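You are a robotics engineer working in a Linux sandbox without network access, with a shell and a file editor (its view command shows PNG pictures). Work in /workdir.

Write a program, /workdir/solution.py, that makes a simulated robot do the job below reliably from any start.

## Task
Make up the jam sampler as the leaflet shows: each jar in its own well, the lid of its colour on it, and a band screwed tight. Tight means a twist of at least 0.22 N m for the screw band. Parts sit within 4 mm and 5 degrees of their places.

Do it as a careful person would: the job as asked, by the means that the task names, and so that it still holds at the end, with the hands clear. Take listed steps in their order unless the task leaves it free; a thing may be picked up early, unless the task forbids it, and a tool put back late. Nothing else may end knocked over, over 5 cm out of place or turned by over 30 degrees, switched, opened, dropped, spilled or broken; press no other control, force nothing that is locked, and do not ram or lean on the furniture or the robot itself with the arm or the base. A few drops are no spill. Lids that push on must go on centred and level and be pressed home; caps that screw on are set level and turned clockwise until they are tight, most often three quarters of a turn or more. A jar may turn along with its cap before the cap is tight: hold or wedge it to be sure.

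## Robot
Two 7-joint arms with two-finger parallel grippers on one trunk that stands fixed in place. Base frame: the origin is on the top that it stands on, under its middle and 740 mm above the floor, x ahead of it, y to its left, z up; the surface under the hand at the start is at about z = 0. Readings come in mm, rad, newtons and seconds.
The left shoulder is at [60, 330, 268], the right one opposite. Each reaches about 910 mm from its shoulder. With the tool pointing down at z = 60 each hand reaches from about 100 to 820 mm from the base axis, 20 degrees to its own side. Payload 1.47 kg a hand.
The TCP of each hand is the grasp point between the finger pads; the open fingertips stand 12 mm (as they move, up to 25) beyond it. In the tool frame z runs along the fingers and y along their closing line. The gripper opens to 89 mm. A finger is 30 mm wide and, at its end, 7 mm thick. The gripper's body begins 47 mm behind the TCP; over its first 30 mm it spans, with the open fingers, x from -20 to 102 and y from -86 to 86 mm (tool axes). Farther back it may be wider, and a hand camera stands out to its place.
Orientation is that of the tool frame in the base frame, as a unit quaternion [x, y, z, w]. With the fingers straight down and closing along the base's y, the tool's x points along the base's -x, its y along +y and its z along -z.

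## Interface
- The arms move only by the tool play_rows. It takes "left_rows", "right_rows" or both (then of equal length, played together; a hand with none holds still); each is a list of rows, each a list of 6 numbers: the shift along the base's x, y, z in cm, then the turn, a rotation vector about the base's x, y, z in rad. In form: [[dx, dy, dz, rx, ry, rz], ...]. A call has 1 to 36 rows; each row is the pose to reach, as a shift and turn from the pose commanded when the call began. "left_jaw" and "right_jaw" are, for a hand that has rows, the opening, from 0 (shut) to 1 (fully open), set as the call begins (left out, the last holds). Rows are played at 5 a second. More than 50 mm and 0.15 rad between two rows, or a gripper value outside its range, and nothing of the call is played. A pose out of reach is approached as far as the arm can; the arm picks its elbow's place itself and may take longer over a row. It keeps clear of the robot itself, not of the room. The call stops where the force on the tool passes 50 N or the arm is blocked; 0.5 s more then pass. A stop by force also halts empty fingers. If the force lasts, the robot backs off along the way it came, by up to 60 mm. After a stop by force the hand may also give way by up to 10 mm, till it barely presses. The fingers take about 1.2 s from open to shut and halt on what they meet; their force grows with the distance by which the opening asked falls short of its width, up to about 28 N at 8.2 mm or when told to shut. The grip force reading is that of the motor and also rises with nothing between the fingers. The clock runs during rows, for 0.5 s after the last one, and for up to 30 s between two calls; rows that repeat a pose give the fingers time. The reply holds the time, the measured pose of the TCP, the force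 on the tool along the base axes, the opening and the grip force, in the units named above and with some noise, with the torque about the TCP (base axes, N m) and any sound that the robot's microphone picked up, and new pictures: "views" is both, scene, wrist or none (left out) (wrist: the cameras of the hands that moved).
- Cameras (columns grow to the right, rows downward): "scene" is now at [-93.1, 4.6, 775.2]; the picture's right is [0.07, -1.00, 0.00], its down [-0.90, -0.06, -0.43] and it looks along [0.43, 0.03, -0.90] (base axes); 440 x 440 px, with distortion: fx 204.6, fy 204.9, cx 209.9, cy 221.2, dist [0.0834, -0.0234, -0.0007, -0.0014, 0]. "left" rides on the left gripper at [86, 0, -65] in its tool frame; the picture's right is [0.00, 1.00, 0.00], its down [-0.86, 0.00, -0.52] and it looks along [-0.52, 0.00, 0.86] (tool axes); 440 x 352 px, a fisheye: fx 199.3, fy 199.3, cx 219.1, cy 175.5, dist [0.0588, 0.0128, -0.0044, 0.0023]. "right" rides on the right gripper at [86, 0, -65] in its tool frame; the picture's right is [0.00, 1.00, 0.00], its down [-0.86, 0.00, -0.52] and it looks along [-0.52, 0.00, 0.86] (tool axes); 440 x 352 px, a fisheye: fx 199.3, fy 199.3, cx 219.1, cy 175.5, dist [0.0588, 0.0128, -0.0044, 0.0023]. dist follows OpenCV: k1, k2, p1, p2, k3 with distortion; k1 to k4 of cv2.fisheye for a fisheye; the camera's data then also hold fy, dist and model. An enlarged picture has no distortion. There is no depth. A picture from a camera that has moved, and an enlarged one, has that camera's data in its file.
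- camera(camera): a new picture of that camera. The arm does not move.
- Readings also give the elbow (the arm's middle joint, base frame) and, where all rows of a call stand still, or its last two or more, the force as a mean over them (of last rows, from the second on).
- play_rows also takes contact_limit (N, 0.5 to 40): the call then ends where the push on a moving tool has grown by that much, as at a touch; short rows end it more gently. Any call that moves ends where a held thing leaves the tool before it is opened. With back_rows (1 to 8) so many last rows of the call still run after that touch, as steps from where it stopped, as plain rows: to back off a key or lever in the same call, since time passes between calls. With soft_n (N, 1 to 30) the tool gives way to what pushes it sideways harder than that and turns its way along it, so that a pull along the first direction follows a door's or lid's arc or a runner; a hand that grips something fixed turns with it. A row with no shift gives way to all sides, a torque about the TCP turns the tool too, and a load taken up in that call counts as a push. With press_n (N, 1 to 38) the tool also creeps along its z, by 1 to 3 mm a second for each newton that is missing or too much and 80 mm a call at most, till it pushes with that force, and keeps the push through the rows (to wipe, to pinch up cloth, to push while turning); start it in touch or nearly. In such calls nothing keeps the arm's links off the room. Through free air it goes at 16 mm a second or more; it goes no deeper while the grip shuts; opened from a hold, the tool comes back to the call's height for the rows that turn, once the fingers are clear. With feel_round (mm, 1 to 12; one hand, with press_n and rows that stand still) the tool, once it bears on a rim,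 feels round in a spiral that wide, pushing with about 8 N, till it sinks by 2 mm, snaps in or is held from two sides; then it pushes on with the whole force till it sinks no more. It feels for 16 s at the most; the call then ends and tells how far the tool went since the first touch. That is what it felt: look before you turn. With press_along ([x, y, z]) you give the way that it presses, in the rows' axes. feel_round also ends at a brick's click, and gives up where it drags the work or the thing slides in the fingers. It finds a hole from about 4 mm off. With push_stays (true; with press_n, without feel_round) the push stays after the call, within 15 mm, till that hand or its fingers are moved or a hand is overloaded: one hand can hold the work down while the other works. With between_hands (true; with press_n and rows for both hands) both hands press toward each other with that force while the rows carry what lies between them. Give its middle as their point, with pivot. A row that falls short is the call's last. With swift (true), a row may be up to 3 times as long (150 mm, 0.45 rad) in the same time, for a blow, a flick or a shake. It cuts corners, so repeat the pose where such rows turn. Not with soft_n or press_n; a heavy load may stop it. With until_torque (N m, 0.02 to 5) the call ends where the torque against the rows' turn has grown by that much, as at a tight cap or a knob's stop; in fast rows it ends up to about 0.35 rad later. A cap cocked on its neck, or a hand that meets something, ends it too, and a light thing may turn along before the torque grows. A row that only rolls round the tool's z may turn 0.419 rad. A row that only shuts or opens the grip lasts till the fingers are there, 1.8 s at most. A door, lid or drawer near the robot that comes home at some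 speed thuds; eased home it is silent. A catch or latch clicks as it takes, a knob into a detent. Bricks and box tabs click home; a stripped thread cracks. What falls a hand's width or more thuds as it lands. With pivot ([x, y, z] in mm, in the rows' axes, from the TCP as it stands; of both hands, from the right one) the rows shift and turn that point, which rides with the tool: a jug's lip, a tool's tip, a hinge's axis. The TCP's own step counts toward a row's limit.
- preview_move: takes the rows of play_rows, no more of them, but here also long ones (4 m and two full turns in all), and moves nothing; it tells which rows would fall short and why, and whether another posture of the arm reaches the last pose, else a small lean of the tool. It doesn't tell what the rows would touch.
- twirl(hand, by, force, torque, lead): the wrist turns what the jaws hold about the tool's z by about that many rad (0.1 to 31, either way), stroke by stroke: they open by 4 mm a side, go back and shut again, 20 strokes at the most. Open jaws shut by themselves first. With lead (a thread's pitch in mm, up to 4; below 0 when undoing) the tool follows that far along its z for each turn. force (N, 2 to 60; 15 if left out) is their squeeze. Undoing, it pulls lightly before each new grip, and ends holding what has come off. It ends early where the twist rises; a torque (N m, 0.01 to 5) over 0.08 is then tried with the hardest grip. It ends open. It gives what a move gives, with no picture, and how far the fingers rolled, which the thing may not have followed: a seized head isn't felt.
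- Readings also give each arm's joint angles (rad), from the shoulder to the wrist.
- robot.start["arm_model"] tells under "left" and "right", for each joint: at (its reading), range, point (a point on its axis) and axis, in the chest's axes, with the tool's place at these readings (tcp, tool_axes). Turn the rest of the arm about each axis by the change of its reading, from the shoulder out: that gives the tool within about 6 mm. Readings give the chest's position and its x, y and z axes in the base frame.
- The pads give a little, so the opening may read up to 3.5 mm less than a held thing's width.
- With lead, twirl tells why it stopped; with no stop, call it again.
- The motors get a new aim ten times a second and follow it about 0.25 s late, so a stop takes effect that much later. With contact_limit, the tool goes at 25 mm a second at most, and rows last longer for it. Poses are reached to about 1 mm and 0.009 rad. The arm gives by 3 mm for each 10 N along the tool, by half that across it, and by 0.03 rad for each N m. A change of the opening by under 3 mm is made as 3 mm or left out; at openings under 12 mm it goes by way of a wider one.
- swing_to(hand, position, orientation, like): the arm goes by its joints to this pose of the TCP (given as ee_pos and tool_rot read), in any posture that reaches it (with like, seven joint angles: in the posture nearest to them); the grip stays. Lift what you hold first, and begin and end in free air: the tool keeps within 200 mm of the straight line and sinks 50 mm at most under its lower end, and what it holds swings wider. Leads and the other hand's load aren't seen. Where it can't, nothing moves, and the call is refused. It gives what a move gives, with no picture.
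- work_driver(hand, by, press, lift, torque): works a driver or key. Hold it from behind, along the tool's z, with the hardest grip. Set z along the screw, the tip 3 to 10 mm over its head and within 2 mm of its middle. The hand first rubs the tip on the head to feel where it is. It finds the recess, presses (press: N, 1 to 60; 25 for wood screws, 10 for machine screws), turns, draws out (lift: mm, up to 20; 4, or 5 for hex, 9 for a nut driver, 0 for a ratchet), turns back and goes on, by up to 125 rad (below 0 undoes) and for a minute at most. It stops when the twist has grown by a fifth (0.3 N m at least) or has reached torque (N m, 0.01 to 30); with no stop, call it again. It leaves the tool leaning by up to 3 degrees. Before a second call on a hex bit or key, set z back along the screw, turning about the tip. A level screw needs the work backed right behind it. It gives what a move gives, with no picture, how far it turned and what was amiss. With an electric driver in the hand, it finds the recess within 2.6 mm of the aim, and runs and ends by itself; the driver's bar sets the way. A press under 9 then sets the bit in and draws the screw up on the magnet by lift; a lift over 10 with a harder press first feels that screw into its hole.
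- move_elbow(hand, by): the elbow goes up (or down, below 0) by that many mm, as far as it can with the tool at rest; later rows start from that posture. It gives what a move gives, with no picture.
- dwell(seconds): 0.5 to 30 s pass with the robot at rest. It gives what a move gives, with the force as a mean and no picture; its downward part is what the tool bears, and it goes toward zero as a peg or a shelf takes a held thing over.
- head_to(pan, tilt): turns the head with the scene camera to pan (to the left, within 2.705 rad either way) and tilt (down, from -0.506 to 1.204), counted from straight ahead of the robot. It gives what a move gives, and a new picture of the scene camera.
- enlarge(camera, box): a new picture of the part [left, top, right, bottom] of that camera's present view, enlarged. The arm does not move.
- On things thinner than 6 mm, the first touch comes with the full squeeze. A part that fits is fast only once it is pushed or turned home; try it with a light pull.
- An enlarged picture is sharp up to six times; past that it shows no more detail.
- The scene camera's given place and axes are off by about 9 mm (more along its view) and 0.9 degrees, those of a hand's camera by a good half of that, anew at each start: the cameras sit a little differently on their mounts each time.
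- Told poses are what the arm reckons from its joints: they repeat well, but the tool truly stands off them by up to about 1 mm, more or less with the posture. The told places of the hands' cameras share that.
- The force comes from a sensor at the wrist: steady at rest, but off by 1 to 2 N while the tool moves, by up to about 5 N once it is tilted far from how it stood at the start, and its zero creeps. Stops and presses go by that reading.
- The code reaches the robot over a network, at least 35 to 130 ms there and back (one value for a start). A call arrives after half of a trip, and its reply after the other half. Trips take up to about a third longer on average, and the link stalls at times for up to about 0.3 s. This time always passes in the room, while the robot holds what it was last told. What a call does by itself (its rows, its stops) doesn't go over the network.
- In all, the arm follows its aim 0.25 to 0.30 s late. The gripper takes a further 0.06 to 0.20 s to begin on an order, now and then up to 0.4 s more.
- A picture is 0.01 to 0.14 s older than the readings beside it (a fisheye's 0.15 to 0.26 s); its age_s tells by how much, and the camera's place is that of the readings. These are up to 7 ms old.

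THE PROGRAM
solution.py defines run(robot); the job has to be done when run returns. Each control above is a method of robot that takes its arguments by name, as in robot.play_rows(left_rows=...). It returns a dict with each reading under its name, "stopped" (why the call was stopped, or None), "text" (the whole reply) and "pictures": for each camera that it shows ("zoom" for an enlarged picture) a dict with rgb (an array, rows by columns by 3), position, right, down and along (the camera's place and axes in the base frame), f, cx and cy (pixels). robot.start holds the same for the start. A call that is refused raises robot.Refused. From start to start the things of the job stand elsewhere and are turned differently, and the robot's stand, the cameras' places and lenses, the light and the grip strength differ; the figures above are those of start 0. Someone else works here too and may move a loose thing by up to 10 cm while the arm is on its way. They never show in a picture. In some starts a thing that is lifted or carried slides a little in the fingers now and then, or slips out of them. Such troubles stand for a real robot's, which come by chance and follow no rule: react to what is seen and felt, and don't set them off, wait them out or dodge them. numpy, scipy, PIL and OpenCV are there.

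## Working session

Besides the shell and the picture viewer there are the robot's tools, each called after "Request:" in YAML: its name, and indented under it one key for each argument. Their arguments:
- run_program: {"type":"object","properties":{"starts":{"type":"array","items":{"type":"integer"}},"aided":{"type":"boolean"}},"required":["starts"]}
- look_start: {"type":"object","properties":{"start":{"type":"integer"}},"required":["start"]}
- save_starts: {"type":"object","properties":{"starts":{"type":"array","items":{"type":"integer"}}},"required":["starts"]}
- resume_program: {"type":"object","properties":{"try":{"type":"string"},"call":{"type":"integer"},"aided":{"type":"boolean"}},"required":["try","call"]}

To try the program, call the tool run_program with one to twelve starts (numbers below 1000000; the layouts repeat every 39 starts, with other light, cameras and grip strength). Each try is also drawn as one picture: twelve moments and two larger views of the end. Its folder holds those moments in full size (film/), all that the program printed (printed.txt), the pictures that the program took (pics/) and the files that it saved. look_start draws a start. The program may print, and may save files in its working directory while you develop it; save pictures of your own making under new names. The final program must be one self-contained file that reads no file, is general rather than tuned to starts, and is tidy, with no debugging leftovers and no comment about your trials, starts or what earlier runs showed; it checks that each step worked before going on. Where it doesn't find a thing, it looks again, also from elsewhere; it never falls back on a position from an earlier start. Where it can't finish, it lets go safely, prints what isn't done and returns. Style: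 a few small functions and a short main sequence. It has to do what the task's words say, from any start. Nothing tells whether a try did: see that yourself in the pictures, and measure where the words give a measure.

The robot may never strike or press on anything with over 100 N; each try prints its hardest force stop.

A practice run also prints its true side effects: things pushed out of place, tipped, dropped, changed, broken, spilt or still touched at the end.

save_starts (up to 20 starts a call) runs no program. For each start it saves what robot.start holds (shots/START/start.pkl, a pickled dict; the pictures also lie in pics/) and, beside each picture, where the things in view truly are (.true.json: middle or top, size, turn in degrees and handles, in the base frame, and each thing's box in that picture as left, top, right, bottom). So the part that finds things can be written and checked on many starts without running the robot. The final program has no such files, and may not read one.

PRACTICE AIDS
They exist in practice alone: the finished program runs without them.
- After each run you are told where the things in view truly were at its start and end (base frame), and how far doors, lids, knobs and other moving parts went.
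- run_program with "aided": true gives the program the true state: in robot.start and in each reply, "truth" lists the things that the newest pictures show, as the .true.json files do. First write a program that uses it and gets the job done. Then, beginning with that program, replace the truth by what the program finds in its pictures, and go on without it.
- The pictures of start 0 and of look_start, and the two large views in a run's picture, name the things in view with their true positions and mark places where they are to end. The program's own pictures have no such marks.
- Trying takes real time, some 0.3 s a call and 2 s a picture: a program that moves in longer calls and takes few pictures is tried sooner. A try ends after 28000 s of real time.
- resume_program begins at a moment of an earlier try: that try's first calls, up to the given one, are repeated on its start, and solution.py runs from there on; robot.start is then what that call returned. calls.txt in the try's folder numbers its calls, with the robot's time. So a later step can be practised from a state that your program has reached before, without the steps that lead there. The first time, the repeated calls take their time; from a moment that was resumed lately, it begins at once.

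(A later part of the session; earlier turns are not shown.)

Request:
run_program:
  starts: [3,6,7,33,34,35,0]
  aided: true

```text
start 3: the program ran to its end; ended at 776 s after 476 calls; force stops 0; side effects: none; picture: runs/027_start3/film.png
truly, at the start (base frame, mm): jam caddy middle [195.0, -139.0, 14.0], turned 173.0 degrees; strawberry jam jar middle [362.0, 185.0, 35.0], turned -90.0 degrees; red flat lid middle [250.0, -493.0, 22.0], turned -169.0 degrees; grape jam jar middle [83.0, 215.0, 35.0], turned 118.0 degrees; purple flat lid middle [146.0, -424.0, 22.0], turned -169.0 degrees; peach jam jar middle [248.0, 25.0, 35.0], turned 70.0 degrees; orange flat lid middle [232.0, -407.0, 22.0], turned -169.0 degrees; mint jam jar middle [245.0, 177.0, 35.0], turned -164.0 degrees; green flat lid middle [164.0, -510.0, 22.0], turned -169.0 degrees; screw band middle [249.0, -313.0, 7.0], turned -5.0 degrees; screw band middle [370.0, -521.0, 7.0], turned 8.0 degrees; screw band middle [271.0, 353.0, 7.0], turned 143.0 degrees; screw band middle [455.0, 117.0, 7.0], turned -120.0 degrees; green and cream tile middle [200.0, -762.0, 10.0], turned -92.0 degrees; red and cream tile middle [200.0, -682.0, 10.0], turned -89.0 degrees; blue and yellow tile middle [200.0, -602.0, 10.0], turned -92.0 degrees
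truly, at the end (base frame, mm): jam caddy middle [195.0, -139.0, 14.0], turned 173.0 degrees; strawberry jam jar middle [322.0, -169.0, 47.0], turned -130.0 degrees; red flat lid middle [307.0, -177.0, 84.0], turned -99.0 degrees; grape jam jar middle [235.0, -157.0, 47.0], turned 158.0 degrees; purple flat lid middle [235.0, -157.0, 82.0], turned -89.0 degrees; peach jam jar middle [149.0, -148.0, 47.0], turned 139.0 degrees; orange flat lid middle [148.0, -148.0, 82.0], turned -118.0 degrees; mint jam jar middle [65.0, -138.0, 47.0], turned -84.0 degrees; green flat lid middle [65.0, -137.0, 82.0], turned -19.0 degrees; screw band middle [249.0, -313.0, 7.0], turned -5.0 degrees; screw band middle [346.0, -585.0, 7.0], turned 16.0 degrees; screw band middle [271.0, 353.0, 7.0], turned 143.0 degrees; screw band middle [455.0, 117.0, 7.0], turned -120.0 degrees; rotor vane middle [267.0, 740.0, 40.0], turned -90.0 degrees; red and cream tile middle [200.0, -682.0, 10.0], turned -89.0 degrees; green and cream tile middle [200.0, -762.0, 10.0], turned -92.0 degrees

start 6: the program ran to its end; ended at 1112 s after 597 calls; force stops 0; side effects: none; picture: runs/027_start6/film.png
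truly, at the start (base frame, mm): jam caddy middle [191.0, -87.0, 14.0], turned 80.0 degrees; strawberry jam jar middle [168.0, 168.0, 35.0], turned -22.0 degrees; red flat lid middle [260.0, -515.0, 22.0], turned -163.0 degrees; grape jam jar middle [364.0, 272.0, 35.0], turned -82.0 degrees; purple flat lid middle [150.0, -457.0, 22.0], turned -163.0 degrees; peach jam jar middle [339.0, 36.0, 35.0], turned 34.0 degrees; orange flat lid middle [234.0, -431.0, 22.0], turned -163.0 degrees; mint jam jar middle [288.0, 168.0, 35.0], turned -121.0 degrees; green flat lid middle [176.0, -541.0, 22.0], turned -163.0 degrees; screw band middle [556.0, -441.0, 7.0], turned 29.0 degrees; screw band middle [400.0, -517.0, 7.0], turned 7.0 degrees; screw band middle [372.0, -110.0, 7.0], turned 170.0 degrees; screw band middle [438.0, -10.0, 7.0], turned -154.0 degrees; red and cream tile middle [250.0, -732.0, 10.0], turned -89.0 degrees; sampler leaflet middle [624.0, -160.0, 133.0], turned -91.0 degrees; blue and yellow tile middle [250.0, -652.0, 10.0], turned -92.0 degrees
truly, at the end (base frame, mm): jam caddy middle [191.0, -87.0, 14.0], turned 79.0 degrees; strawberry jam jar middle [154.0, -210.0, 47.0], turned 38.0 degrees; red flat lid middle [154.0, -210.0, 82.0], turned -124.0 degrees; grape jam jar middle [170.0, -127.0, 47.0], turned -165.0 degrees; purple flat lid middle [170.0, -127.0, 82.0], turned -67.0 degrees; peach jam jar middle [186.0, -41.0, 47.0], turned 4.0 degrees; orange flat lid middle [187.0, -41.0, 82.0], turned -72.0 degrees; mint jam jar middle [202.0, 43.0, 47.0], turned -155.0 degrees; green flat lid middle [202.0, 43.0, 82.0], turned -48.0 degrees; screw band middle [170.0, -127.0, 78.0], turned 130.0 degrees; screw band middle [154.0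, -210.0, 78.0], turned 41.0 degrees; screw band middle [186.0, -41.0, 78.0], turned -173.0 degrees; screw band middle [202.0, 43.0, 78.0], turned -143.0 degrees; rotor vane middle [317.0, 690.0, 40.0], turned -90.0 degrees; red and cream tile middle [250.0, -732.0, 10.0], turned -89.0 degrees; blue and yellow tile middle [250.0, -652.0, 10.0], turned -92.0 degrees

start 7: the program ran to its end; ended at 886 s after 497 calls; force stops 0; side effects: none; picture: runs/027_start7/film.png
truly, at the start (base frame, mm): jam caddy middle [265.0, 287.0, 14.0], turned -87.0 degrees; strawberry jam jar middle [305.0, 673.0, 35.0], turned -142.0 degrees; red flat lid middle [366.0, -55.0, 22.0], turned 171.0 degrees; grape jam jar middle [501.0, 532.0, 35.0], turned -23.0 degrees; purple flat lid middle [294.0, 46.0, 22.0], turned 171.0 degrees; peach jam jar middle [268.0, 564.0, 35.0], turned 67.0 degrees; orange flat lid middle [381.0, 32.0, 22.0], turned 171.0 degrees; mint jam jar middle [398.0, 311.0, 35.0], turned -37.0 degrees; green flat lid middle [279.0, -41.0, 22.0], turned 171.0 degrees; screw band middle [435.0, -158.0, 7.0], turned -121.0 degrees; screw band middle [104.0, 90.0, 7.0], turned -7.0 degrees; screw band middle [114.0, 430.0, 7.0], turned -70.0 degrees; screw band middle [102.0, 668.0, 7.0], turned 173.0 degrees; lid rest middle [330.0, -5.0, 10.0], turned -99.0 degrees; sampler leaflet middle [587.0, 208.0, 133.0], turned -94.0 degrees; red and cream tile middle [280.0, -202.0, 10.0], turned -85.0 degrees
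truly, at the end (base frame, mm): jam caddy middle [265.0, 287.0, 14.0], turned -87.0 degrees; strawberry jam jar middle [272.0, 418.0, 47.0], turned 160.0 degrees; red flat lid middle [271.0, 418.0, 82.0], turned -89.0 degrees; grape jam jar middle [278.0, 330.0, 47.0], turned -121.0 degrees; purple flat lid middle [278.0, 330.0, 82.0], turned -159.0 degrees; peach jam jar middle [283.0, 246.0, 47.0], turned -76.0 degrees; orange flat lid middle [283.0, 245.0, 82.0], turned -179.0 degrees; mint jam jar middle [288.0, 161.0, 47.0], turned -99.0 degrees; green flat lid middle [287.0, 160.0, 82.0], turned 172.0 degrees; screw band middle [288.0, 161.0, 78.0], turned -89.0 degrees; screw band middle [283.0, 246.0, 78.0], turned -22.0 degrees; screw band middle [278.0, 330.0, 78.0], turned 152.0 degrees; screw band middle [272.0, 418.0, 78.0], turned 141.0 degrees

start 33: the program ran to its end; ended at 665 s after 380 calls; force stops 0; side effects: none; picture: runs/027_start33/film.png
truly, at the start (base frame, mm): jam caddy middle [240.0, -99.0, 14.0], turned 171.0 degrees; strawberry jam jar middle [175.0, 38.0, 35.0], turned -108.0 degrees; red flat lid middle [396.0, -347.0, 22.0], turned 177.0 degrees; grape jam jar middle [500.0, 178.0, 35.0], turned -70.0 degrees; purple flat lid middle [313.0, -254.0, 22.0], turned 177.0 degrees; peach jam jar middle [444.0, 270.0, 35.0], turned -86.0 degrees; orange flat lid middle [401.0, -259.0, 22.0], turned 177.0 degrees; mint jam jar middle [403.0, 86.0, 35.0], turned -51.0 degrees; green flat lid middle [308.0, -342.0, 22.0], turned 177.0 degrees; screw band middle [219.0, -254.0, 7.0], turned 157.0 degrees; screw band middle [424.0, -527.0, 7.0], turned 179.0 degrees; screw band middle [36.0, 183.0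, 7.0], turned -142.0 degrees; screw band middle [186.0, 328.0, 7.0], turned -157.0 degrees; sampler leaflet middle [588.0, -118.0, 133.0], turned -85.0 degrees; lid rest middle [355.0, -301.0, 10.0], turned -93.0 degrees
truly, at the end (base frame, mm): jam caddy middle [241.0, -100.0, 14.0], turned 171.0 degrees; strawberry jam jar middle [368.0, -132.0, 47.0], turned -158.0 degrees; red flat lid middle [368.0, -133.0, 82.0], turned -164.0 degrees; grape jam jar middle [282.0, -121.0, 47.0], turned -31.0 degrees; purple flat lid middle [283.0, -121.0, 82.0], turned 177.0 degrees; peach jam jar middle [198.0, -108.0, 47.0], turned -130.0 degrees; orange flat lid middle [198.0, -109.0, 82.0], turned -176.0 degrees; mint jam jar middle [112.0, -95.0, 47.0], turned -67.0 degrees; green flat lid middle [112.0, -96.0, 82.0], turned -116.0 degrees; screw band middle [282.0, -121.0, 78.0], turned 145.0 degrees; screw band middle [368.0, -132.0, 78.0], turned -131.0 degrees; screw band middle [198.0, -108.0, 78.0], turned -58.0 degrees; screw band middle [112.0, -95.0, 78.0], turned 161.0 degrees; red and cream tile middle [200.0, -682.0, 10.0], turned -89.0 degrees; green and cream tile middle [200.0, -762.0, 10.0], turned -92.0 degrees; green and cream tile middle [280.0, -682.0, 10.0], turned -94.0 degrees

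start 34: the program ran to its end; ended at 876 s after 459 calls; force stops 0; side effects: none; picture: runs/027_start34/film.png
truly, at the start (base frame, mm): jam caddy middle [252.0, -33.0, 14.0], turned -180.0 degrees; strawberry jam jar middle [407.0, 112.0, 35.0], turned -153.0 degrees; red flat lid middle [424.0, -391.0, 22.0], turned -170.0 degrees; grape jam jar middle [358.0, 292.0, 35.0], turned -153.0 degrees; purple flat lid middle [321.0, -320.0, 22.0], turned -170.0 degrees; peach jam jar middle [572.0, 286.0, 35.0], turned -58.0 degrees; orange flat lid middle [408.0, -305.0, 22.0], turned -170.0 degrees; mint jam jar middle [293.0, 110.0, 35.0], turned 46.0 degrees; green flat lid middle [337.0, -407.0, 22.0], turned -170.0 degrees; screw band middle [104.0, -202.0, 7.0], turned 62.0 degrees; screw band middle [263.0, -163.0, 7.0], turned 6.0 degrees; screw band middle [172.0, 155.0, 7.0], turned -54.0 degrees; screw band middle [236.0, 273.0, 7.0], turned -79.0 degrees; sampler leaflet middle [618.0, -76.0, 133.0], turned -79.0 degrees; lid rest middle [372.0, -356.0, 10.0], turned -80.0 degrees
truly, at the end (base frame, mm): jam caddy middle [255.0, -32.0, 14.0], turned -180.0 degrees; strawberry jam jar middle [385.0, -45.0, 47.0], turned -177.0 degrees; red flat lid middle [385.0, -45.0, 82.0], turned -105.0 degrees; grape jam jar middle [299.0, -45.0, 47.0], turned 172.0 degrees; purple flat lid middle [299.0, -45.0, 82.0], turned -134.0 degrees; peach jam jar middle [213.0, -45.0, 47.0], turned -100.0 degrees; orange flat lid middle [214.0, -45.0, 82.0], turned -133.0 degrees; mint jam jar middle [125.0, -48.0, 47.0], turned 40.0 degrees; green flat lid middle [125.0, -48.0, 82.0], turned -113.0 degrees; screw band middle [385.0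, -45.0, 78.0], turned 43.0 degrees; screw band middle [299.0, -45.0, 78.0], turned -4.0 degrees; screw band middle [213.0, -45.0, 78.0], turned -90.0 degrees; screw band middle [125.0, -48.0, 79.0], turned -105.0 degrees; green and cream tile middle [250.0, -712.0, 10.0], turned -92.0 degrees; rotor vane middle [317.0, 790.0, 40.0], turned -90.0 degrees; red and cream tile middle [250.0, -632.0, 10.0], turned -89.0 degrees

start 35: the program ran to its end; ended at 876 s after 533 calls; force stops 0; side effects: none; picture: runs/027_start35/film.png
truly, at the start (base frame, mm): jam caddy middle [219.0, 108.0, 14.0], turned 179.0 degrees; strawberry jam jar middle [574.0, 461.0, 35.0], turned 52.0 degrees; red flat lid middle [423.0, -115.0, 22.0], turned 168.0 degrees; grape jam jar middle [226.0, 584.0, 35.0], turned -125.0 degrees; purple flat lid middle [356.0, -10.0, 22.0], turned 168.0 degrees; peach jam jar middle [419.0, 532.0, 35.0], turned -64.0 degrees; orange flat lid middle [442.0, -29.0, 22.0], turned 168.0 degrees; mint jam jar middle [302.0, 269.0, 35.0], turned -120.0 degrees; green flat lid middle [337.0, -96.0, 22.0], turned 168.0 degrees; screw band middle [90.0, -194.0, 7.0], turned -167.0 degrees; screw band middle [116.0, -73.0, 7.0], turned -26.0 degrees; screw band middle [414.0, 332.0, 7.0], turned -67.0 degrees; screw band middle [193.0, 355.0, 7.0], turned 155.0 degrees; sampler leaflet middle [630.0, 116.0, 133.0], turned -83.0 degrees; lid rest middle [389.0, -63.0, 10.0], turned -102.0 degrees
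truly, at the end (base frame, mm): jam caddy middle [219.0, 108.0, 14.0], turned 179.0 degrees; strawberry jam jar middle [348.0, 92.0, 47.0], turned 25.0 degrees; red flat lid middle [348.0, 92.0, 82.0], turned 171.0 degrees; grape jam jar middle [263.0, 92.0, 47.0], turned 134.0 degrees; purple flat lid middle [251.0, 79.0, 84.0], turned 146.0 degrees; peach jam jar middle [175.0, 95.0, 47.0], turned -134.0 degrees; orange flat lid middle [175.0, 96.0, 82.0], turned 166.0 degrees; mint jam jar middle [90.0, 97.0, 47.0], turned -130.0 degrees; green flat lid middle [90.0, 97.0, 82.0], turned 166.0 degrees; screw band middle [348.0, 92.0, 78.0], turned 133.0 degrees; screw band middle [116.0, -72.0, 7.0], turned -24.0 degrees; screw band middle [414.0, 332.0, 7.0], turned -67.0 degrees; screw band middle [193.0, 355.0, 7.0], turned 155.0 degrees; green and cream tile middle [250.0, -512.0, 10.0], turned -92.0 degrees; red and cream tile middle [330.0, -512.0, 10.0], turned 177.0 degrees; rotor vane middle [317.0, 990.0, 40.0], turned -90.0 degrees

start 0: the program ran to its end; ended at 973 s after 516 calls; force stops 0; side effects: none; picture: runs/027_start0/film.png
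truly, at the start (base frame, mm): jam caddy middle [323.0, 70.0, 14.0], turned -90.0 degrees; strawberry jam jar middle [190.0, 74.0, 35.0], turned -139.0 degrees; red flat lid middle [337.0, -301.0, 22.0], turned 177.0 degrees; grape jam jar middle [545.0, 327.0, 35.0], turned 86.0 degrees; purple flat lid middle [253.0, -209.0, 22.0], turned 177.0 degrees; peach jam jar middle [443.0, 117.0, 35.0], turned -64.0 degrees; orange flat lid middle [341.0, -214.0, 22.0], turned 177.0 degrees; mint jam jar middle [145.0, 180.0, 35.0], turned 72.0 degrees; green flat lid middle [249.0, -297.0, 22.0], turned 177.0 degrees; screw band middle [425.0, 25.0, 7.0], turned -177.0 degrees; screw band middle [66.0, -187.0, 7.0], turned 38.0 degrees; screw band middle [33.0, 172.0, 7.0], turned -26.0 degrees; screw band middle [223.0, 313.0, 7.0], turned -120.0 degrees; sampler leaflet middle [631.0, 49.0, 133.0], turned -97.0 degrees; lid rest middle [295.0, -255.0, 10.0], turned -93.0 degrees
truly, at the end (base frame, mm): jam caddy middle [324.0, 70.0, 14.0], turned -90.0 degrees; strawberry jam jar middle [340.0, 197.0, 47.0], turned -110.0 degrees; red flat lid middle [340.0, 197.0, 82.0], turned -131.0 degrees; grape jam jar middle [339.0, 112.0, 47.0], turned 114.0 degrees; purple flat lid middle [339.0, 112.0, 82.0], turned -165.0 degrees; peach jam jar middle [339.0, 27.0, 47.0], turned -86.0 degrees; orange flat lid middle [338.0, 27.0, 82.0], turned -144.0 degrees; mint jam jar middle [339.0, -59.0, 47.0], turned 67.0 degrees; green flat lid middle [339.0, -58.0, 82.0], turned -147.0 degrees; screw band middle [339.0, 27.0, 78.0], turned 148.0 degrees; screw band middle [339.0, -59.0, 78.0], turned -13.0 degrees; screw band middle [339.0, 112.0, 78.0], turned -25.0 degrees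; screw band middle [340.0, 197.0, 78.0], turned -166.0 degrees; green and cream tile middle [250.0, -612.0, 10.0], turned -92.0 degrees; red and cream tile middle [330.0, -612.0, 10.0], turned 177.0 degrees; red and cream tile middle [250.0, -532.0, 10.0], turned -89.0 degrees
```

```bash
cd /workdir; ls; ls runs 2>/dev/null | tail; cat dev/log.sh; wc -l dev/src/*.py
```

```text
__pycache__
dev
pics
runs
shots
solution.py
start0
view
024_start7
025_start24
026_start24
027_start0
027_start3
027_start33
027_start34
027_start35
027_start6
027_start7
#!/bin/bash
# log.sh run_start [pattern]
grep -v '^  #' /workdir/runs/$1/log.txt | sed 's/ tilt 0 yaw [-0-9.]*//g; s/array(//g; s/  */ /g; s/\[ /[/g; s/ \]/]/g' | grep -E "${2:-.}" | cut -c1-170
   39 dev/src/a_head.py
  146 dev/src/b_geom.py
  121 dev/src/c_view.py
  155 dev/src/d_find.py
  151 dev/src/e_plan.py
  136 dev/src/f_arms.py
  109 dev/src/g_eyes.py
  319 dev/src/h_job.py
 1176 total
```

```bash
cd /workdir; cat dev/src/h_job.py
```

```text
# ---------------------------------------------------------------- the steps

AIMING = 195.0
TIGHT, WELL_TIGHT = 0.3, 0.48
CLOSE_UP_OFFSET = (0.7, 0.0, 0.9)  # a part between the fingers looks this much farther off and lower than it is
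NUDGES = [(0, 0, 0), (0, 0, 0), (-1.3, 0, 0), (1.3, 0, 0), (0, -1.3, 0), (0, 1.3, 0)]
Hold = namedtuple("Hold", "hand part origin top axis")  # origin: the pose it was picked at; top and axis: in the tool frame


class Job:
    """The steps of the job; each checks its result, tries again, and raises GiveUp if it cannot be done."""

    def __init__(self, robot):
        self.table = Table()
        self.arms = Arms(robot, self.table)
        self.eyes = Eyes(robot, self.arms, self.table)
        self.hold = None

    def note_hold(self, hand, part, origin, seen):
        axes = self.arms.axes(hand)
        self.hold = Hold(hand, part, origin, (seen.top - self.arms.read(hand, "ee_pos")) @ axes, seen.axis @ axes)

    def held_part(self):
        """The held part where the hand has it now."""
        hand, part, _, top, axis = self.hold
        axes = self.arms.axes(hand)
        return Part(part.kind, part.colour, self.arms.read(hand, "ee_pos") + axes @ top, axes @ axis)

    def still_held(self):
        return abs(self.arms.read(self.hold.hand, "width") - 2 * self.hold.part.kind.radius + 1) < 3

    def pose_for(self, top, azimuth):
        """The pose that has the held part upright with its top there."""
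        pose = np.array([0, 0, 0, azimuth, np.arctan2(-self.hold.axis[0], -self.hold.axis[2])])
        return shifted(pose, top - tool_axes(pose) @ self.hold.top)

    def let_go(self):
        hand, opening = self.hold.hand, self.hold.part.kind.opening
        self.hold = None
        self.arms.set_jaws(hand, opening)
        self.arms.rise(hand, CRUISE - 15)

    def put_back(self):
        """Sets the held part down where it was taken, or failing that where the hand is."""
        hand, part, origin = self.hold[:3]
        if self.still_held():
            self.arms.travel(hand, at_height(origin, CRUISE))
        if self.still_held():
            self.arms.feel(hand, at_height(self.arms.pose(hand), 20))
            self.table.loose.append(part)
        self.let_go()

    def look_around(self, hand):
        self.arms.move(hand, at_height(self.arms.pose(hand), 240), opening=FULL_OPENING)
        self.eyes.notice(self.eyes.wide(hand))

    def inspect(self, hand, part):
        """The part as the hand above it sees it: where it should stand, else at any height and tilt. None if it is gone."""
        view = self.eyes.close(hand, part.top, part.top - part.kind.height * UP, margin=55)
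        seen = locate(view, part, 18)
        if not seen or seen.score < 0.75:
            askew = locate(view, part, 18, np.arange(part.kind.height, 100, 4) - part.top[2], rise=3, tilt=0.1)
            return askew if askew and (not seen or askew.score > seen.score + 0.15) else seen
        return seen

    def pick(self, part, colour, attempt):
        """Takes the part, in a way that suits the well of this colour; true if it is in the hand."""
        arms, table, kind = self.arms, self.table, part.kind
        hover = max(122, part.top[2] + 60)
        table.lane += [part.top[1] - 170, part.top[1] + 170]
        for _, hand, grip, _ in in_turn(transfer_plans(table, part, table.well(colour, kind.end_top), arms.busy), attempt):
            print("plan", hand, deg(grip))  #dbg
            if arms.send(hand, at_height(grip, hover), [grip], kind.opening):
                break
        else:
            table.loose.remove(part)
            return False
        seen = self.inspect(hand, part)
        table.loose.remove(part)
        if not seen:
            table.clutter = []
            self.look_around(hand)
            return False
        shift = seen.top - part.top
        if np.linalg.norm(shift) < 8 and self.grasp(hand, seen, shifted(grip, shift)):
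            return True
        table.loose.append(seen)
        return False

    def grasp(self, hand, part, grip):
        """Lowers the hand round the part and shuts it; true if width and picture show it held."""
        arms = self.arms
        if arms.feel(hand, grip, at_height(grip, arms.pose(hand)[2]), limit=5) and arms.pose(hand)[2] > grip[2] + 2:
            for side in (-1, 1):
                x, y, z = arms.read(hand, "ee_pos") + arms.axes(hand) @ [0, side * (part.kind.opening / 2 + 4), FINGERTIP]
                self.table.clutter.append((x, y, 8, z + 5))
            return False
        arms.set_jaws(hand, 0)
        self.note_hold(hand, part, grip, part)
        if self.still_held():
            seen = measure(self.eyes.close(hand, part.top, part.top - part.kind.height * UP), part, around(part.top, 5, 0.5))
            print("gripped", seen.top - part.top, "%.2f" % seen.score, truth(seen))  #dbg
            if seen.score > 0.45:
                self.note_hold(hand, seen, grip, seen)
                return True
        self.let_go()
        return False

    def check_hold(self, view):
        """Notes how the held part has slid or tipped in the fingers; true if it can still be set in level."""
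        held = self.held_part()
        seen = measure(view, held, around(held.top, 4, 1, np.arange(-10, 4)), rise=3, tilt=0.05)
        seen.top += from_frame((0, 0, self.arms.pose(self.hold.hand)[3]), CLOSE_UP_OFFSET)
        print("held", seen.top - held.top, np.degrees(seen.axis[:2]), "%.2f" % seen.score, truth(held))  #dbg
        if np.linalg.norm(seen.axis - held.axis) < 0.04:
            seen.axis = held.axis
            if seen.kind is JAR and np.linalg.norm(seen.top - held.top) < 2:
                seen.top = held.top
        if seen.score > 0.65:
            self.note_hold(*self.hold[:3], seen)
        return seen.score > 0.65 and abs(self.hold.axis[1]) < 0.07

    def aim(self, colour):
        """Looks at the held part and its place in one picture; returns where its top is to go, or None."""
        view = self.eyes.close(self.hold.hand, self.held_part().top, self.table.well(colour))
        place = find_place(view, self.table, colour, 12) if self.check_hold(view) else None
        return None if place is None else at_height(place, self.hold.part.kind.end_top)

    def carry(self, colour, attempt):
        """Takes the held part over its well; true if it got there."""
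        hand, kind = self.hold.hand, self.hold.part.kind
        top = self.table.well(colour, kind.end_top)
        plans = shortlist(ranked_grips(self.table, hand, top - kind.grip * UP, self.pose_for(top, 0)[4], kind.opening))
        for plan in in_turn(plans, attempt):
            goal = self.pose_for(top, plan.pose[3])
            if self.arms.travel(hand, at_height(goal, AIMING), [goal]) or not self.still_held():
                return self.still_held()
        return False

    def lower(self, top):
        """Feels the held part down until it bears; true if its top got down to there."""
        arms, hand = self.arms, self.hold.hand
        goal = self.pose_for(top, arms.pose(hand)[3])
        high, low, deep = (shifted(goal, rise * UP) for rise in (30, 18, -4))
        limit = 6 if self.hold.part.kind is JAR else 2.5
        if arms.move(hand, high) and not arms.feel(hand, low, high, limit):
            arms.feel(hand, deep, low, limit, step=2)
        print("touch", self.held_part().top - top, truth(self.held_part()))  #dbg
        return self.still_held() and self.held_part().top[2] < top[2] + 7.5

    def place(self, colour):
        """Sets the held part down in its place and lets go of it; true if it is seen to sit there."""
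        arms, hand, part = self.arms, self.hold.hand, self.hold.part
        for attempt, nudge in enumerate(NUDGES):
            top = self.aim(colour) if self.carry(colour, attempt) else None
            if top is not None and self.lower(top + nudge):
                if part.kind is BAND:
                    arms.play(hand, np.zeros((3, 6)), press_n=7, press_along=[0, 0, -1])
                self.let_go()
                if self.sits(hand, Part(part.kind, colour, top)):
                    return True
            if not self.hold or not self.still_held() or (top is None and attempt):
                break
        if self.hold:
            self.put_back()
        self.look_around(hand)
        self.eyes.follow_caddy(hand)
        return False

    def view_placed(self, hand, part):
        """The part at a well, with its height and tilt, as the hand above it sees it."""
        view = self.eyes.close(hand, part.top, at_height(part.top, CADDY_TOP))
        seen = measure(view, part, around(part.top, 9, 0.8, (0, 2.5, 5)), rise=2, tilt=0.04)
        print("placed", seen.top - part.top, np.degrees(seen.axis[:2]), "%.2f" % seen.score, truth(part))  #dbg
        return seen

    def sits(self, hand, part):
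        """Whether a part that was just set down lies level in its place; if it lies askew, it counts as loose again."""
        if part.kind is JAR:
            return bool(locate(self.eyes.close(hand, part.top, at_height(part.top, CADDY_TOP)), part, 4))
        seen = self.view_placed(hand, part)
        if seen.score > 0.5 and np.linalg.norm((seen.top - part.top)[:2]) < 3 and np.linalg.norm(seen.axis[:2]) < 0.06:
            return True
        if seen.score > 0.5:
            self.table.loose.append(seen)
        return False

    def next_part(self, kind, colour):
        """The loose part for this well, or None; bands are taken in the order in which the wells lie."""
        parts = [part for part in self.table.loose if part.kind is kind and part.colour in (colour, None)]
        return min(parts, key=lambda part: (part.colour is None, part.top[1] * np.sin(self.table.caddy[2])), default=None)

    def bring(self, kind, colour):
        """Puts a part of this kind at the well of this colour."""
        for attempt in range(8):
            TAG[0] = f"{kind.name} {colour}"; print("=====", TAG[0])  #dbg
            if attempt == 4 or not self.next_part(kind, colour):
                self.eyes.survey(attempt)
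            part = self.next_part(kind, colour)
            if part and self.pick(part, colour, attempt) and self.place(colour):
                self.table.filled[colour], self.table.clutter = kind, []
                return
        raise GiveUp(f"the {kind.name} could not be brought to its place")

    def screw_on(self, colour):
        """Runs the band down its thread, pressing lightly so that the jar stands still, until it is seen seated."""
        arms, band = self.arms, Part(BAND, colour, self.table.well(colour, BAND.end_top))
        for _, hand, first, last in screwing_plans(self.table, band.top, arms.busy):
            print("screw plan", hand, deg(first), deg(last))  #dbg
            if not arms.send(hand, at_height(first, CRUISE - 15), [first, last], 66):
                continue
            centre = self.view_placed(hand, band).top
            angle, first = first[3] - last[3], shifted(first, centre - band.top)
            if arms.feel(hand, first, at_height(first, CRUISE - 15), limit=5):
                continue
            for _ in range(int(10 / angle) + 1):
                arms.set_jaws(hand, 0)
                seated = arms.turn(hand, centre, angle, 0.14, press_n=7, press_along=[0, 0, -1], until_torque=0.09)
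                print("stroke", truth(band))  #dbg
                arms.set_jaws(hand, 66)
                if seated:
                    break
                first = at_height(first, arms.pose(hand)[2])
                arms.feel(hand, shifted(first, 8 * UP), limit=6)
                arms.move(hand, first)
            arms.rise(hand, CRUISE - 15)
            seen = self.view_placed(hand, band)
            if seen.score > 0.5 and seen.top[2] < BAND.end_top + 1.5:
                return
        raise GiveUp("the band does not run down its thread")

    def take_hold(self, plan, band):
        """Brings one hand round the band and shuts the other on the jar; returns both poses and the band's top, or None."""
        arms, (_, hand, turn, hold), other = self.arms, plan, OTHER[plan.hand]
        print("tighten plan", hand, "%.1f" % plan.cost, deg(turn), deg(hold))  #dbg
        if not arms.send(hand, at_height(turn, CRUISE), [turn], 66):
            return None
        seen = measure(self.eyes.close(hand, band.top), band, around(band.top, 12, 0.8))
        print("band", seen.top - band.top, "%.2f" % seen.score, truth(seen))  #dbg
        if seen.score < 0.5:
            self.eyes.follow_caddy(hand)
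            return None
        turn, hold = shifted(turn, seen.top - band.top), shifted(hold, seen.top - band.top)
        if arms.feel(hand, turn, at_height(turn, CRUISE), limit=6) or not arms.travel(other, backed_off(hold), [hold], 66):
            return None
        if not arms.feel(other, hold, backed_off(hold), limit=6) and abs(arms.set_jaws(other, 0) - 55) < 3:
            return turn, hold, seen.top
        arms.set_jaws(other, 66)
        arms.move(other, backed_off(hold))
        return None

    def wrench(self, hand, turn, centre):
        """Turns the band in small steps until the twist is well over the one asked for; returns the highest twist felt."""
        arms, highest = self.arms, 0.0
        for stroke in range(10):
            arms.call("dwell", seconds=0.5)
            slack = arms.twist(hand, centre)
            if abs(arms.set_jaws(hand, 0) - 2 * BAND.radius) < 3:
                for _ in range(7):
                    if highest < WELL_TIGHT:
                        arms.turn(hand, centre, STROKE / 7, STROKE)
                        highest = max(highest, arms.twist(hand, centre) - slack)
                        print("twist", "%.2f" % (arms.twist(hand, centre) - slack), truth(Part(BAND, None, centre))[-7:], truth(Part(JAR, None, centre))[-7:])  #dbg
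            arms.set_jaws(hand, 66)
            if highest > (WELL_TIGHT if stroke < 2 else TIGHT):
                break
            arms.feel(hand, turn, limit=6)
        return highest

    def tighten(self, colour):
        """Turns the band tight with one hand while the other holds the jar."""
        TAG[0] = f"tighten {colour}"; print("=====", TAG[0])  #dbg
        arms, band = self.arms, Part(BAND, colour, self.table.well(colour, BAND.end_top))
        for plan in tightening_plans(self.table, band.top, arms.busy):
            grips = self.take_hold(plan, band)
            if grips:
                turn, hold, centre = grips
                tight = self.wrench(plan.hand, turn, centre) > TIGHT
                arms.set_jaws(OTHER[plan.hand], 66)
                arms.move(OTHER[plan.hand], backed_off(hold))
                arms.park(OTHER[plan.hand])
                if tight:
                    return
        raise GiveUp("the band could not be turned tight")

    def clear_away(self):
        """Sets down what is held, opens the hands and takes them aside."""
        with suppress(GiveUp):
            if self.hold:
                self.put_back()
        for hand in sorted(HANDS, key=lambda hand: self.arms.pose(hand)[2]):
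            with suppress(GiveUp):
                self.arms.set_jaws(hand, BAND.opening)
                self.arms.park(hand)


def steps_of(job):
    """The leaflet's steps in their order: a description and an action each."""
    steps = [(f"{colour} jar in its well", partial(job.bring, JAR, colour)) for colour in COLOURS]
    steps += [(f"lid on the {colour} jar", partial(job.bring, LID, colour)) for colour in COLOURS]
    for colour in COLOURS:
        steps += [(f"band on the {colour} jar", partial(job.bring, BAND, colour)),
                  (f"band of the {colour} jar screwed down", partial(job.screw_on, colour))]
    return steps + [(f"band of the {colour} jar tight", partial(job.tighten, colour)) for colour in COLOURS]


def run(robot):
    job = Job(robot)
    steps = steps_of(job)
    try:
        job.arms.stand_back()
        job.eyes.first_survey()
        for part in job.table.loose: print("loose", part.kind.name, part.colour, part.top, "%.2f" % part.score, truth(part))  #dbg
        while steps:
            steps[0][1]()
            print("Done:", steps.pop(0)[0])
    except GiveUp as problem:
        print(f"Stopped: {problem}. Not done:", "; ".join(description for description, _ in steps))
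    job.clear_away()
```

```bash
cd /workdir; cat dev/src/a_head.py dev/src/b_geom.py dev/src/c_view.py
```

```text
"""Makes up the jam sampler: jars into their wells, lids on, bands on and tight.

Lengths are in mm, angles in rad. A pose is [x, y, z, azimuth, lean]: the TCP, the compass
direction of the hand's camera, and how far the wrist leans over in that direction.
"""
from collections import namedtuple
from contextlib import suppress
from functools import partial
from itertools import combinations, product

import cv2
import numpy as np
from scipy.optimize import least_squares
from scipy.spatial.transform import Rotation

HANDS = ("left", "right")
OTHER = {"left": "right", "right": "left"}
SIDE = {"left": 1, "right": -1}
SHOULDER = {hand: np.array([60.0, 330.0 * SIDE[hand], 268.0]) for hand in HANDS}
FULL_OPENING = 89.0
FINGERTIP = 22.5
WRIST = 247.0
UP = np.array([0.0, 0.0, 1.0])

COLOURS = ("red", "purple", "orange", "green")
WELL_X = dict(zip(COLOURS, (-129.0, -43.0, 43.0, 129.0)))
WELL_Y, WELL_RADIUS, LABEL_Y, CADDY_TOP = 14.0, 29.0, -38.0, 28.0

# grip: depth of the fingertips under the top; start_top, end_top: height of the top before and after placing
Kind = namedtuple("Kind", "name radius height grip opening start_top end_top")
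JAR = Kind("jar", 28.0, 70.0, 34.5, 74.0, 70.0, 82.0)
LID = Kind("lid", 25.0, 4.0, 5.5, 66.0, 24.0, 84.0)
BAND = Kind("band", 28.0, 14.0, 11.2, 70.0, 14.0, 85.0)


class GiveUp(Exception):
    """A step cannot be finished."""


# ---------------------------------------------------------------- geometry

def wrap(angle):
    return (angle + np.pi) % (2 * np.pi) - np.pi


def heading(angle):
    """Level unit vectors in the given compass directions."""
    angle = np.asarray(angle, float)
    return np.stack([np.cos(angle), np.sin(angle), np.zeros_like(angle)], -1)


def from_frame(frame, points):
    """Base coordinates of points given in the level frame (x, y, yaw)."""
    axes = np.array([heading(frame[2]), heading(frame[2] + np.pi / 2), UP])
    return np.asarray(points) @ axes + [frame[0], frame[1], 0]


def to_frame(frame, points):
    return from_frame((0, 0, -frame[2]), points - [frame[0], frame[1], 0])


def tool_axes(poses):
    out, lean = heading(poses[..., 3]), poses[..., 4:5]
    x = np.cos(lean) * out - np.sin(lean) * UP
    z = -np.sin(lean) * out - np.cos(lean) * UP
    return np.stack([x, np.cross(z, x), z], -1)


def wrist_offset(hand, poses):
    """The wrist as seen from the shoulder."""
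    return poses[..., :3] - WRIST * tool_axes(poses)[..., 2] - SHOULDER[hand]


def bearing(hand, poses):
    offset = wrist_offset(hand, poses)
    return np.arctan2(offset[..., 1], offset[..., 0])


def shifted(poses, shift):
    poses = np.array(poses, float)
    poses[..., :3] += shift
    return poses


def at_height(poses, z):
    poses = np.array(poses, float)
    poses[..., 2] = z
    return poses


def backed_off(poses, distance=70):
    return shifted(poses, -distance * tool_axes(poses)[..., 2])


def grip_poses(hand, point, azimuths, lean):
    """Poses whose pads close on the upright line through point, their lowest corners level with it."""
    poses = np.array([[0, 0, 0, azimuth, lean] for azimuth in azimuths], float)
    across = np.clip(24 * np.sin(lean), -15, 15)
    rise = (15 - abs(across)) * abs(np.sin(lean))
    poses[:, :3] = point + rise * UP - tool_axes(poses) @ [across, 0, FINGERTIP]
    poses[:, 3] = bearing(hand, poses) + wrap(poses[:, 3] - bearing(hand, poses))
    return poses


def sweep(hand, start, end, step=42.0, turn=0.135):
    """Poses from start to end, eased at both ends, with the wrist on an arc round its shoulder."""
    ends = np.array([start, end])
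    radii, bearings = np.linalg.norm(wrist_offset(hand, ends)[:, :2], axis=1), bearing(hand, ends)

    def between(shares):
        poses = start + shares[:, None] * (end - start)
        arc = np.interp(shares, [0, 1], radii)[:, None] * heading(np.interp(shares, [0, 1], bearings))
        poses[:, :2] += (arc - wrist_offset(hand, poses))[:, :2]
        return poses

    pace = np.diff(between(np.linspace(0, 1, 21)), axis=0) * 20
    count = int(max(np.linalg.norm(pace[:, :3], axis=1).max() / step, np.linalg.norm(pace[0, 3:]) / turn)) + 1
    return between(np.append((np.arange(count) + 0.5) / count, 1))


def path(hand, corners):
    """Poses through all corners, after the first."""
    kept = [corners[0]]
    for corner in corners[1:-1]:
        if min(np.abs((corner - near) * [1, 1, 1, 100, 100]).max() for near in (kept[-1], corners[-1])) > 3:
            kept.append(corner)
    return np.vstack([sweep(hand, *leg) for leg in zip(kept, kept[1:] + corners[-1:])])


def forearm(hand, poses):
    """Points along the forearm, from the wrist to an elbow that stands straight up."""
    outward = heading(bearing(hand, poses))
    end = wrist_offset(hand, poses) - 76 * outward
    span = np.linalg.norm(end, axis=-1, keepdims=True)
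    pitch = np.arcsin(end[:, 2:] / span) + np.arccos(np.clip((span**2 + 298**2 - 351**2) / (2 * 298 * span), -1, 1))
    elbow = 298 * (np.cos(pitch) * outward + np.sin(pitch) * UP)
    return SHOULDER[hand] + np.linspace(end, elbow, 6, axis=1)


def arm_balls(hand, poses, opening):
    """Centres and radii of balls that fill the fingers, gripper, camera, wrist and forearm."""
    y = opening / 2
    finger = [(x, y + 4, z, 4.5) for x in (-10.5, 10.5) for z in (17, 10, 3, -4, -11)]
    finger += [(0, y + 6, 2, 7), (0, y + 13, -18, 14), (0, y + 22, -40, 17), (0, y / 2 + 30, -66, 20), (0, 20, -70, 23)]
    body = [(0, 0, -115, 48), (-46, 0, -105, 30), (90, 0, -75, 24), (60, 0, -115, 26),
            (0, 0, -160, 45), (0, 0, -205, 45), (0, 0, -WRIST, 55)]
    balls = np.vstack([finger, np.multiply(finger, [1, -1, 1, 1]), body])
    centres = poses[:, None, :3] + np.einsum("nij,kj->nki", tool_axes(poses), balls[:, :3])
    return np.concatenate([centres, forearm(hand, poses)], 1), np.append(balls[:, 3], [52, 55, 60, 65, 70, 75])


def arms_gap(hand, poses, other_pose):
    """For each pose of one arm, its distance from the other arm."""
    centres, radii = arm_balls(hand, poses, 66)
    others = arm_balls(OTHER[hand], other_pose[None], 66)[0][0]
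    return (np.linalg.norm(centres[:, :, None] - others, axis=-1) - radii[:, None] - radii).min((1, 2))


def post_gap(points, x, y, radius, top):
    """Distance of points from an upright cylinder."""
    side, over = np.hypot(points[..., 0] - x, points[..., 1] - y) - radius, points[..., 2] - top
    return np.hypot(np.maximum(side, 0), np.maximum(over, 0)) + np.minimum(np.maximum(side, over), 0)


def caddy_gap(points, caddy):
    return (np.abs(to_frame(caddy, points)) - [178, 54, CADDY_TOP]).max(-1)


def leaflet_gap(points, leaflet):
    x, y, z = np.moveaxis(to_frame(leaflet, points), -1, 0)
    return np.maximum.reduce([np.abs(x) - 210, 0.5 * z - 0.866 * (y + 96), z - 265])


def neighbours_gap(points, lane):
    """Distance of points from the back of the table outside this job's lane, where other jobs have their tall things."""
    x, y, z = np.moveaxis(points, -1, 0)
    return np.maximum.reduce([np.minimum(y - min(lane), max(lane) - y), 480 - x, z - 320])


def robot_gap(points):
    """Distance of points from the camera mast and the arms' columns."""
    posts = [(0, 0, 50, 60), (30, 0, 30, 103), (-25, 0, 28, 800), (60, 330, 63, 330), (60, -330, 63, 330)]
    return np.minimum.reduce([post_gap(points, *post) for post in posts])


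# ---------------------------------------------------------------- cameras

# hue and its tolerance in degrees, then the saturations from which a tint begins to count and counts fully
TINTS = {"red": (-2, 16, 0.12, 0.3), "purple": (-75, 40, 0.06, 0.18), "orange": (29, 11, 0.3, 0.55),
         "green": (120, 35, 0.1, 0.25), "gold": (49, 16, 0.12, 0.27)}


def grid(*axes):
    return np.stack(np.meshgrid(*axes, indexing="ij"), -1).reshape(-1, len(axes)).astype(float)


def ramp(values, low, high):
    return np.clip((values - low) / (high - low), 0, 1)


class View:
    """A picture with its camera's place; error is how that camera sits off on its mount, grey its colour cast."""

    def __init__(self, picture, error=np.zeros(6), grey=None):
        self.picture = picture
        self.set_error(error)
        self.rgb = cv2.GaussianBlur(picture["rgb"].astype(np.float32), (0, 0), 0.7)
        self.grey = self.table_grey() if grey is None else grey
        self.rgb /= np.float32(110 * self.grey)
        hue, saturation, value = cv2.split(cv2.cvtColor(self.rgb, cv2.COLOR_RGB2HSV))
        saturation = saturation * value / (value + 0.1)
        self.tints = {name: ramp(np.abs((hue - middle + 180) % 360 - 180), width, 0.6 * width) * ramp(saturation, low, high)
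                      for name, (middle, width, low, high) in TINTS.items()}
        self.tints.update(any=ramp(saturation, 0.15, 0.35), pale=np.log(self.rgb.min(-1) + 0.1),
                          bright=np.log(self.rgb[..., :2].min(-1) + 0.1))

    def set_error(self, error):
        told = np.array([self.picture[name] for name in ("right", "down", "along")], float).T
        self.origin = np.array(self.picture["position"], float) + told @ error[:3]
        self.axes = told @ Rotation.from_rotvec(error[3:]).as_matrix()

    def table_grey(self):
        colours = self.sample(grid(np.arange(50, 650, 12), np.arange(-600, 600, 12), [0]))
        colours = colours[colours.min(1) > np.maximum(25, 0.65 * colours.max(1))]
        return np.median(colours / colours.mean(1, keepdims=True), 0) if len(colours) else np.ones(3)

    def project(self, points):
        lens = self.picture
        x, y, z = np.moveaxis((points - self.origin) @ self.axes, -1, 0)
        if lens.get("model") == "fisheye":
            off_axis = np.maximum(np.hypot(x, y), 1e-9)
            angle = np.arctan2(off_axis, z)
            scale = angle * np.polyval([*lens["dist"][::-1], 1], angle**2) / off_axis
        else:
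            scale = 1 / np.maximum(z, 1e-3)
            if "dist" in lens:
                square = np.minimum((x * x + y * y) * scale**2, 3)
                scale = scale * (1 + lens["dist"][0] * square + lens["dist"][1] * square**2)
        return np.stack([lens["cx"] + lens["f"] * x * scale, lens["cy"] + lens.get("fy", lens["f"]) * y * scale], -1)

    def lookup(self, pixels, image=None):
        """The picture's values at pixels; 0 outside it."""
        image = self.rgb if image is None else image
        flat = pixels.astype(np.float32).reshape(-1, 2)
        padded = np.pad(flat, ((0, 1024 - len(flat) % 1024), (0, 0))).reshape(-1, 1024, 2)
        values = cv2.remap(image, padded, None, cv2.INTER_LINEAR).reshape(-1, *image.shape[2:])
        return values[:len(flat)].reshape(*pixels.shape[:-1], *image.shape[2:])

    def sample(self, points, image=None):
        return self.lookup(self.project(points), image)

    def crossings(self, dashes):
        """The pixel of each dash in space, and the picture's direction across it."""
        ends = self.project(dashes)
        across = (ends[..., 1, ::-1] - ends[..., 0, ::-1]) * [1, -1]
        return ends[..., 0, :], across / np.linalg.norm(across, axis=-1, keepdims=True)

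    def contrast(self, pixels, across):
        before, after = self.lookup(pixels - across), self.lookup(pixels + across)
        return np.linalg.norm(after - before, axis=-1) * (np.minimum(before, after).max(-1) > 0.05)

    def best_place(self, dashes, places):
        """The place at which the dashes lie on the most edges."""
        pixels, across = self.crossings(places[:, None, None] + dashes)
        width = max(0.7 * self.picture["f"] / np.linalg.norm(places[0] - self.origin), 1)
        return places[np.tanh(4 * self.contrast(pixels, width * across)).sum(1).argmax()]

    def snap(self, dashes, reach):
        """For dashes in space: the pixel of the clearest edge within reach, and the mm per pixel across it (0 if none)."""
        pixels, across = self.crossings(dashes)
        size = np.linalg.norm(dashes[:, 0] - self.origin, axis=1, keepdims=True) / self.picture["f"]
        steps = np.linspace(-1, 1, 41)
        trials = pixels[:, None] + (across * np.maximum(reach / size, 2))[:, None] * steps[:, None]
        contrast = self.contrast(trials, (across * np.maximum(0.4 / size, 1))[:, None]) * (1 - 0.4 * steps**2)
        best = contrast.argmax(1)
        clear = (contrast.max(1) > 0.04) & (np.abs(steps[best]) < 1)
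        return trials[np.arange(len(best)), best], across * size * clear[:, None]


def fit_edges(views, outline, start, spread, reaches):
    """The figures near start for which outline(figures, view) lies on edges, and the share of it that does."""
    def misfit(figures):
        gaps = [((view.project(outline(figures, view)[:, 0]) - pixels) * across).sum(1)
                for view, (pixels, across) in zip(views, edges)]
        return np.concatenate(gaps)

    def residuals(offsets):
        gaps = misfit(start + offsets * spread) / (reach / 5)
        return np.append(np.sign(gaps) * np.sqrt(np.log1p(gaps**2)), offsets)

    offsets = np.zeros(len(start))
    for reach in reaches:
        edges = [view.snap(outline(start + offsets * spread, view), reach) for view in views]
        offsets = least_squares(residuals, offsets, method="lm", ftol=1e-4).x
    seen = np.concatenate([across.any(1) for _, across in edges])
    return start + offsets * spread, np.mean(seen & (np.abs(misfit(start + offsets * spread)) < reach / 3))


def best_frame(score, xs, ys, yaws):
    """The level frame (x, y, yaw) with the highest score(places, yaw), and that score."""
    places = grid(xs, ys, [0])
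    scores = np.array([score(places[:, None], yaw) for yaw in yaws])
    i, j = np.unravel_index(scores.argmax(), scores.shape)
    return np.append(places[j, :2], yaws[i]), scores.max()
```

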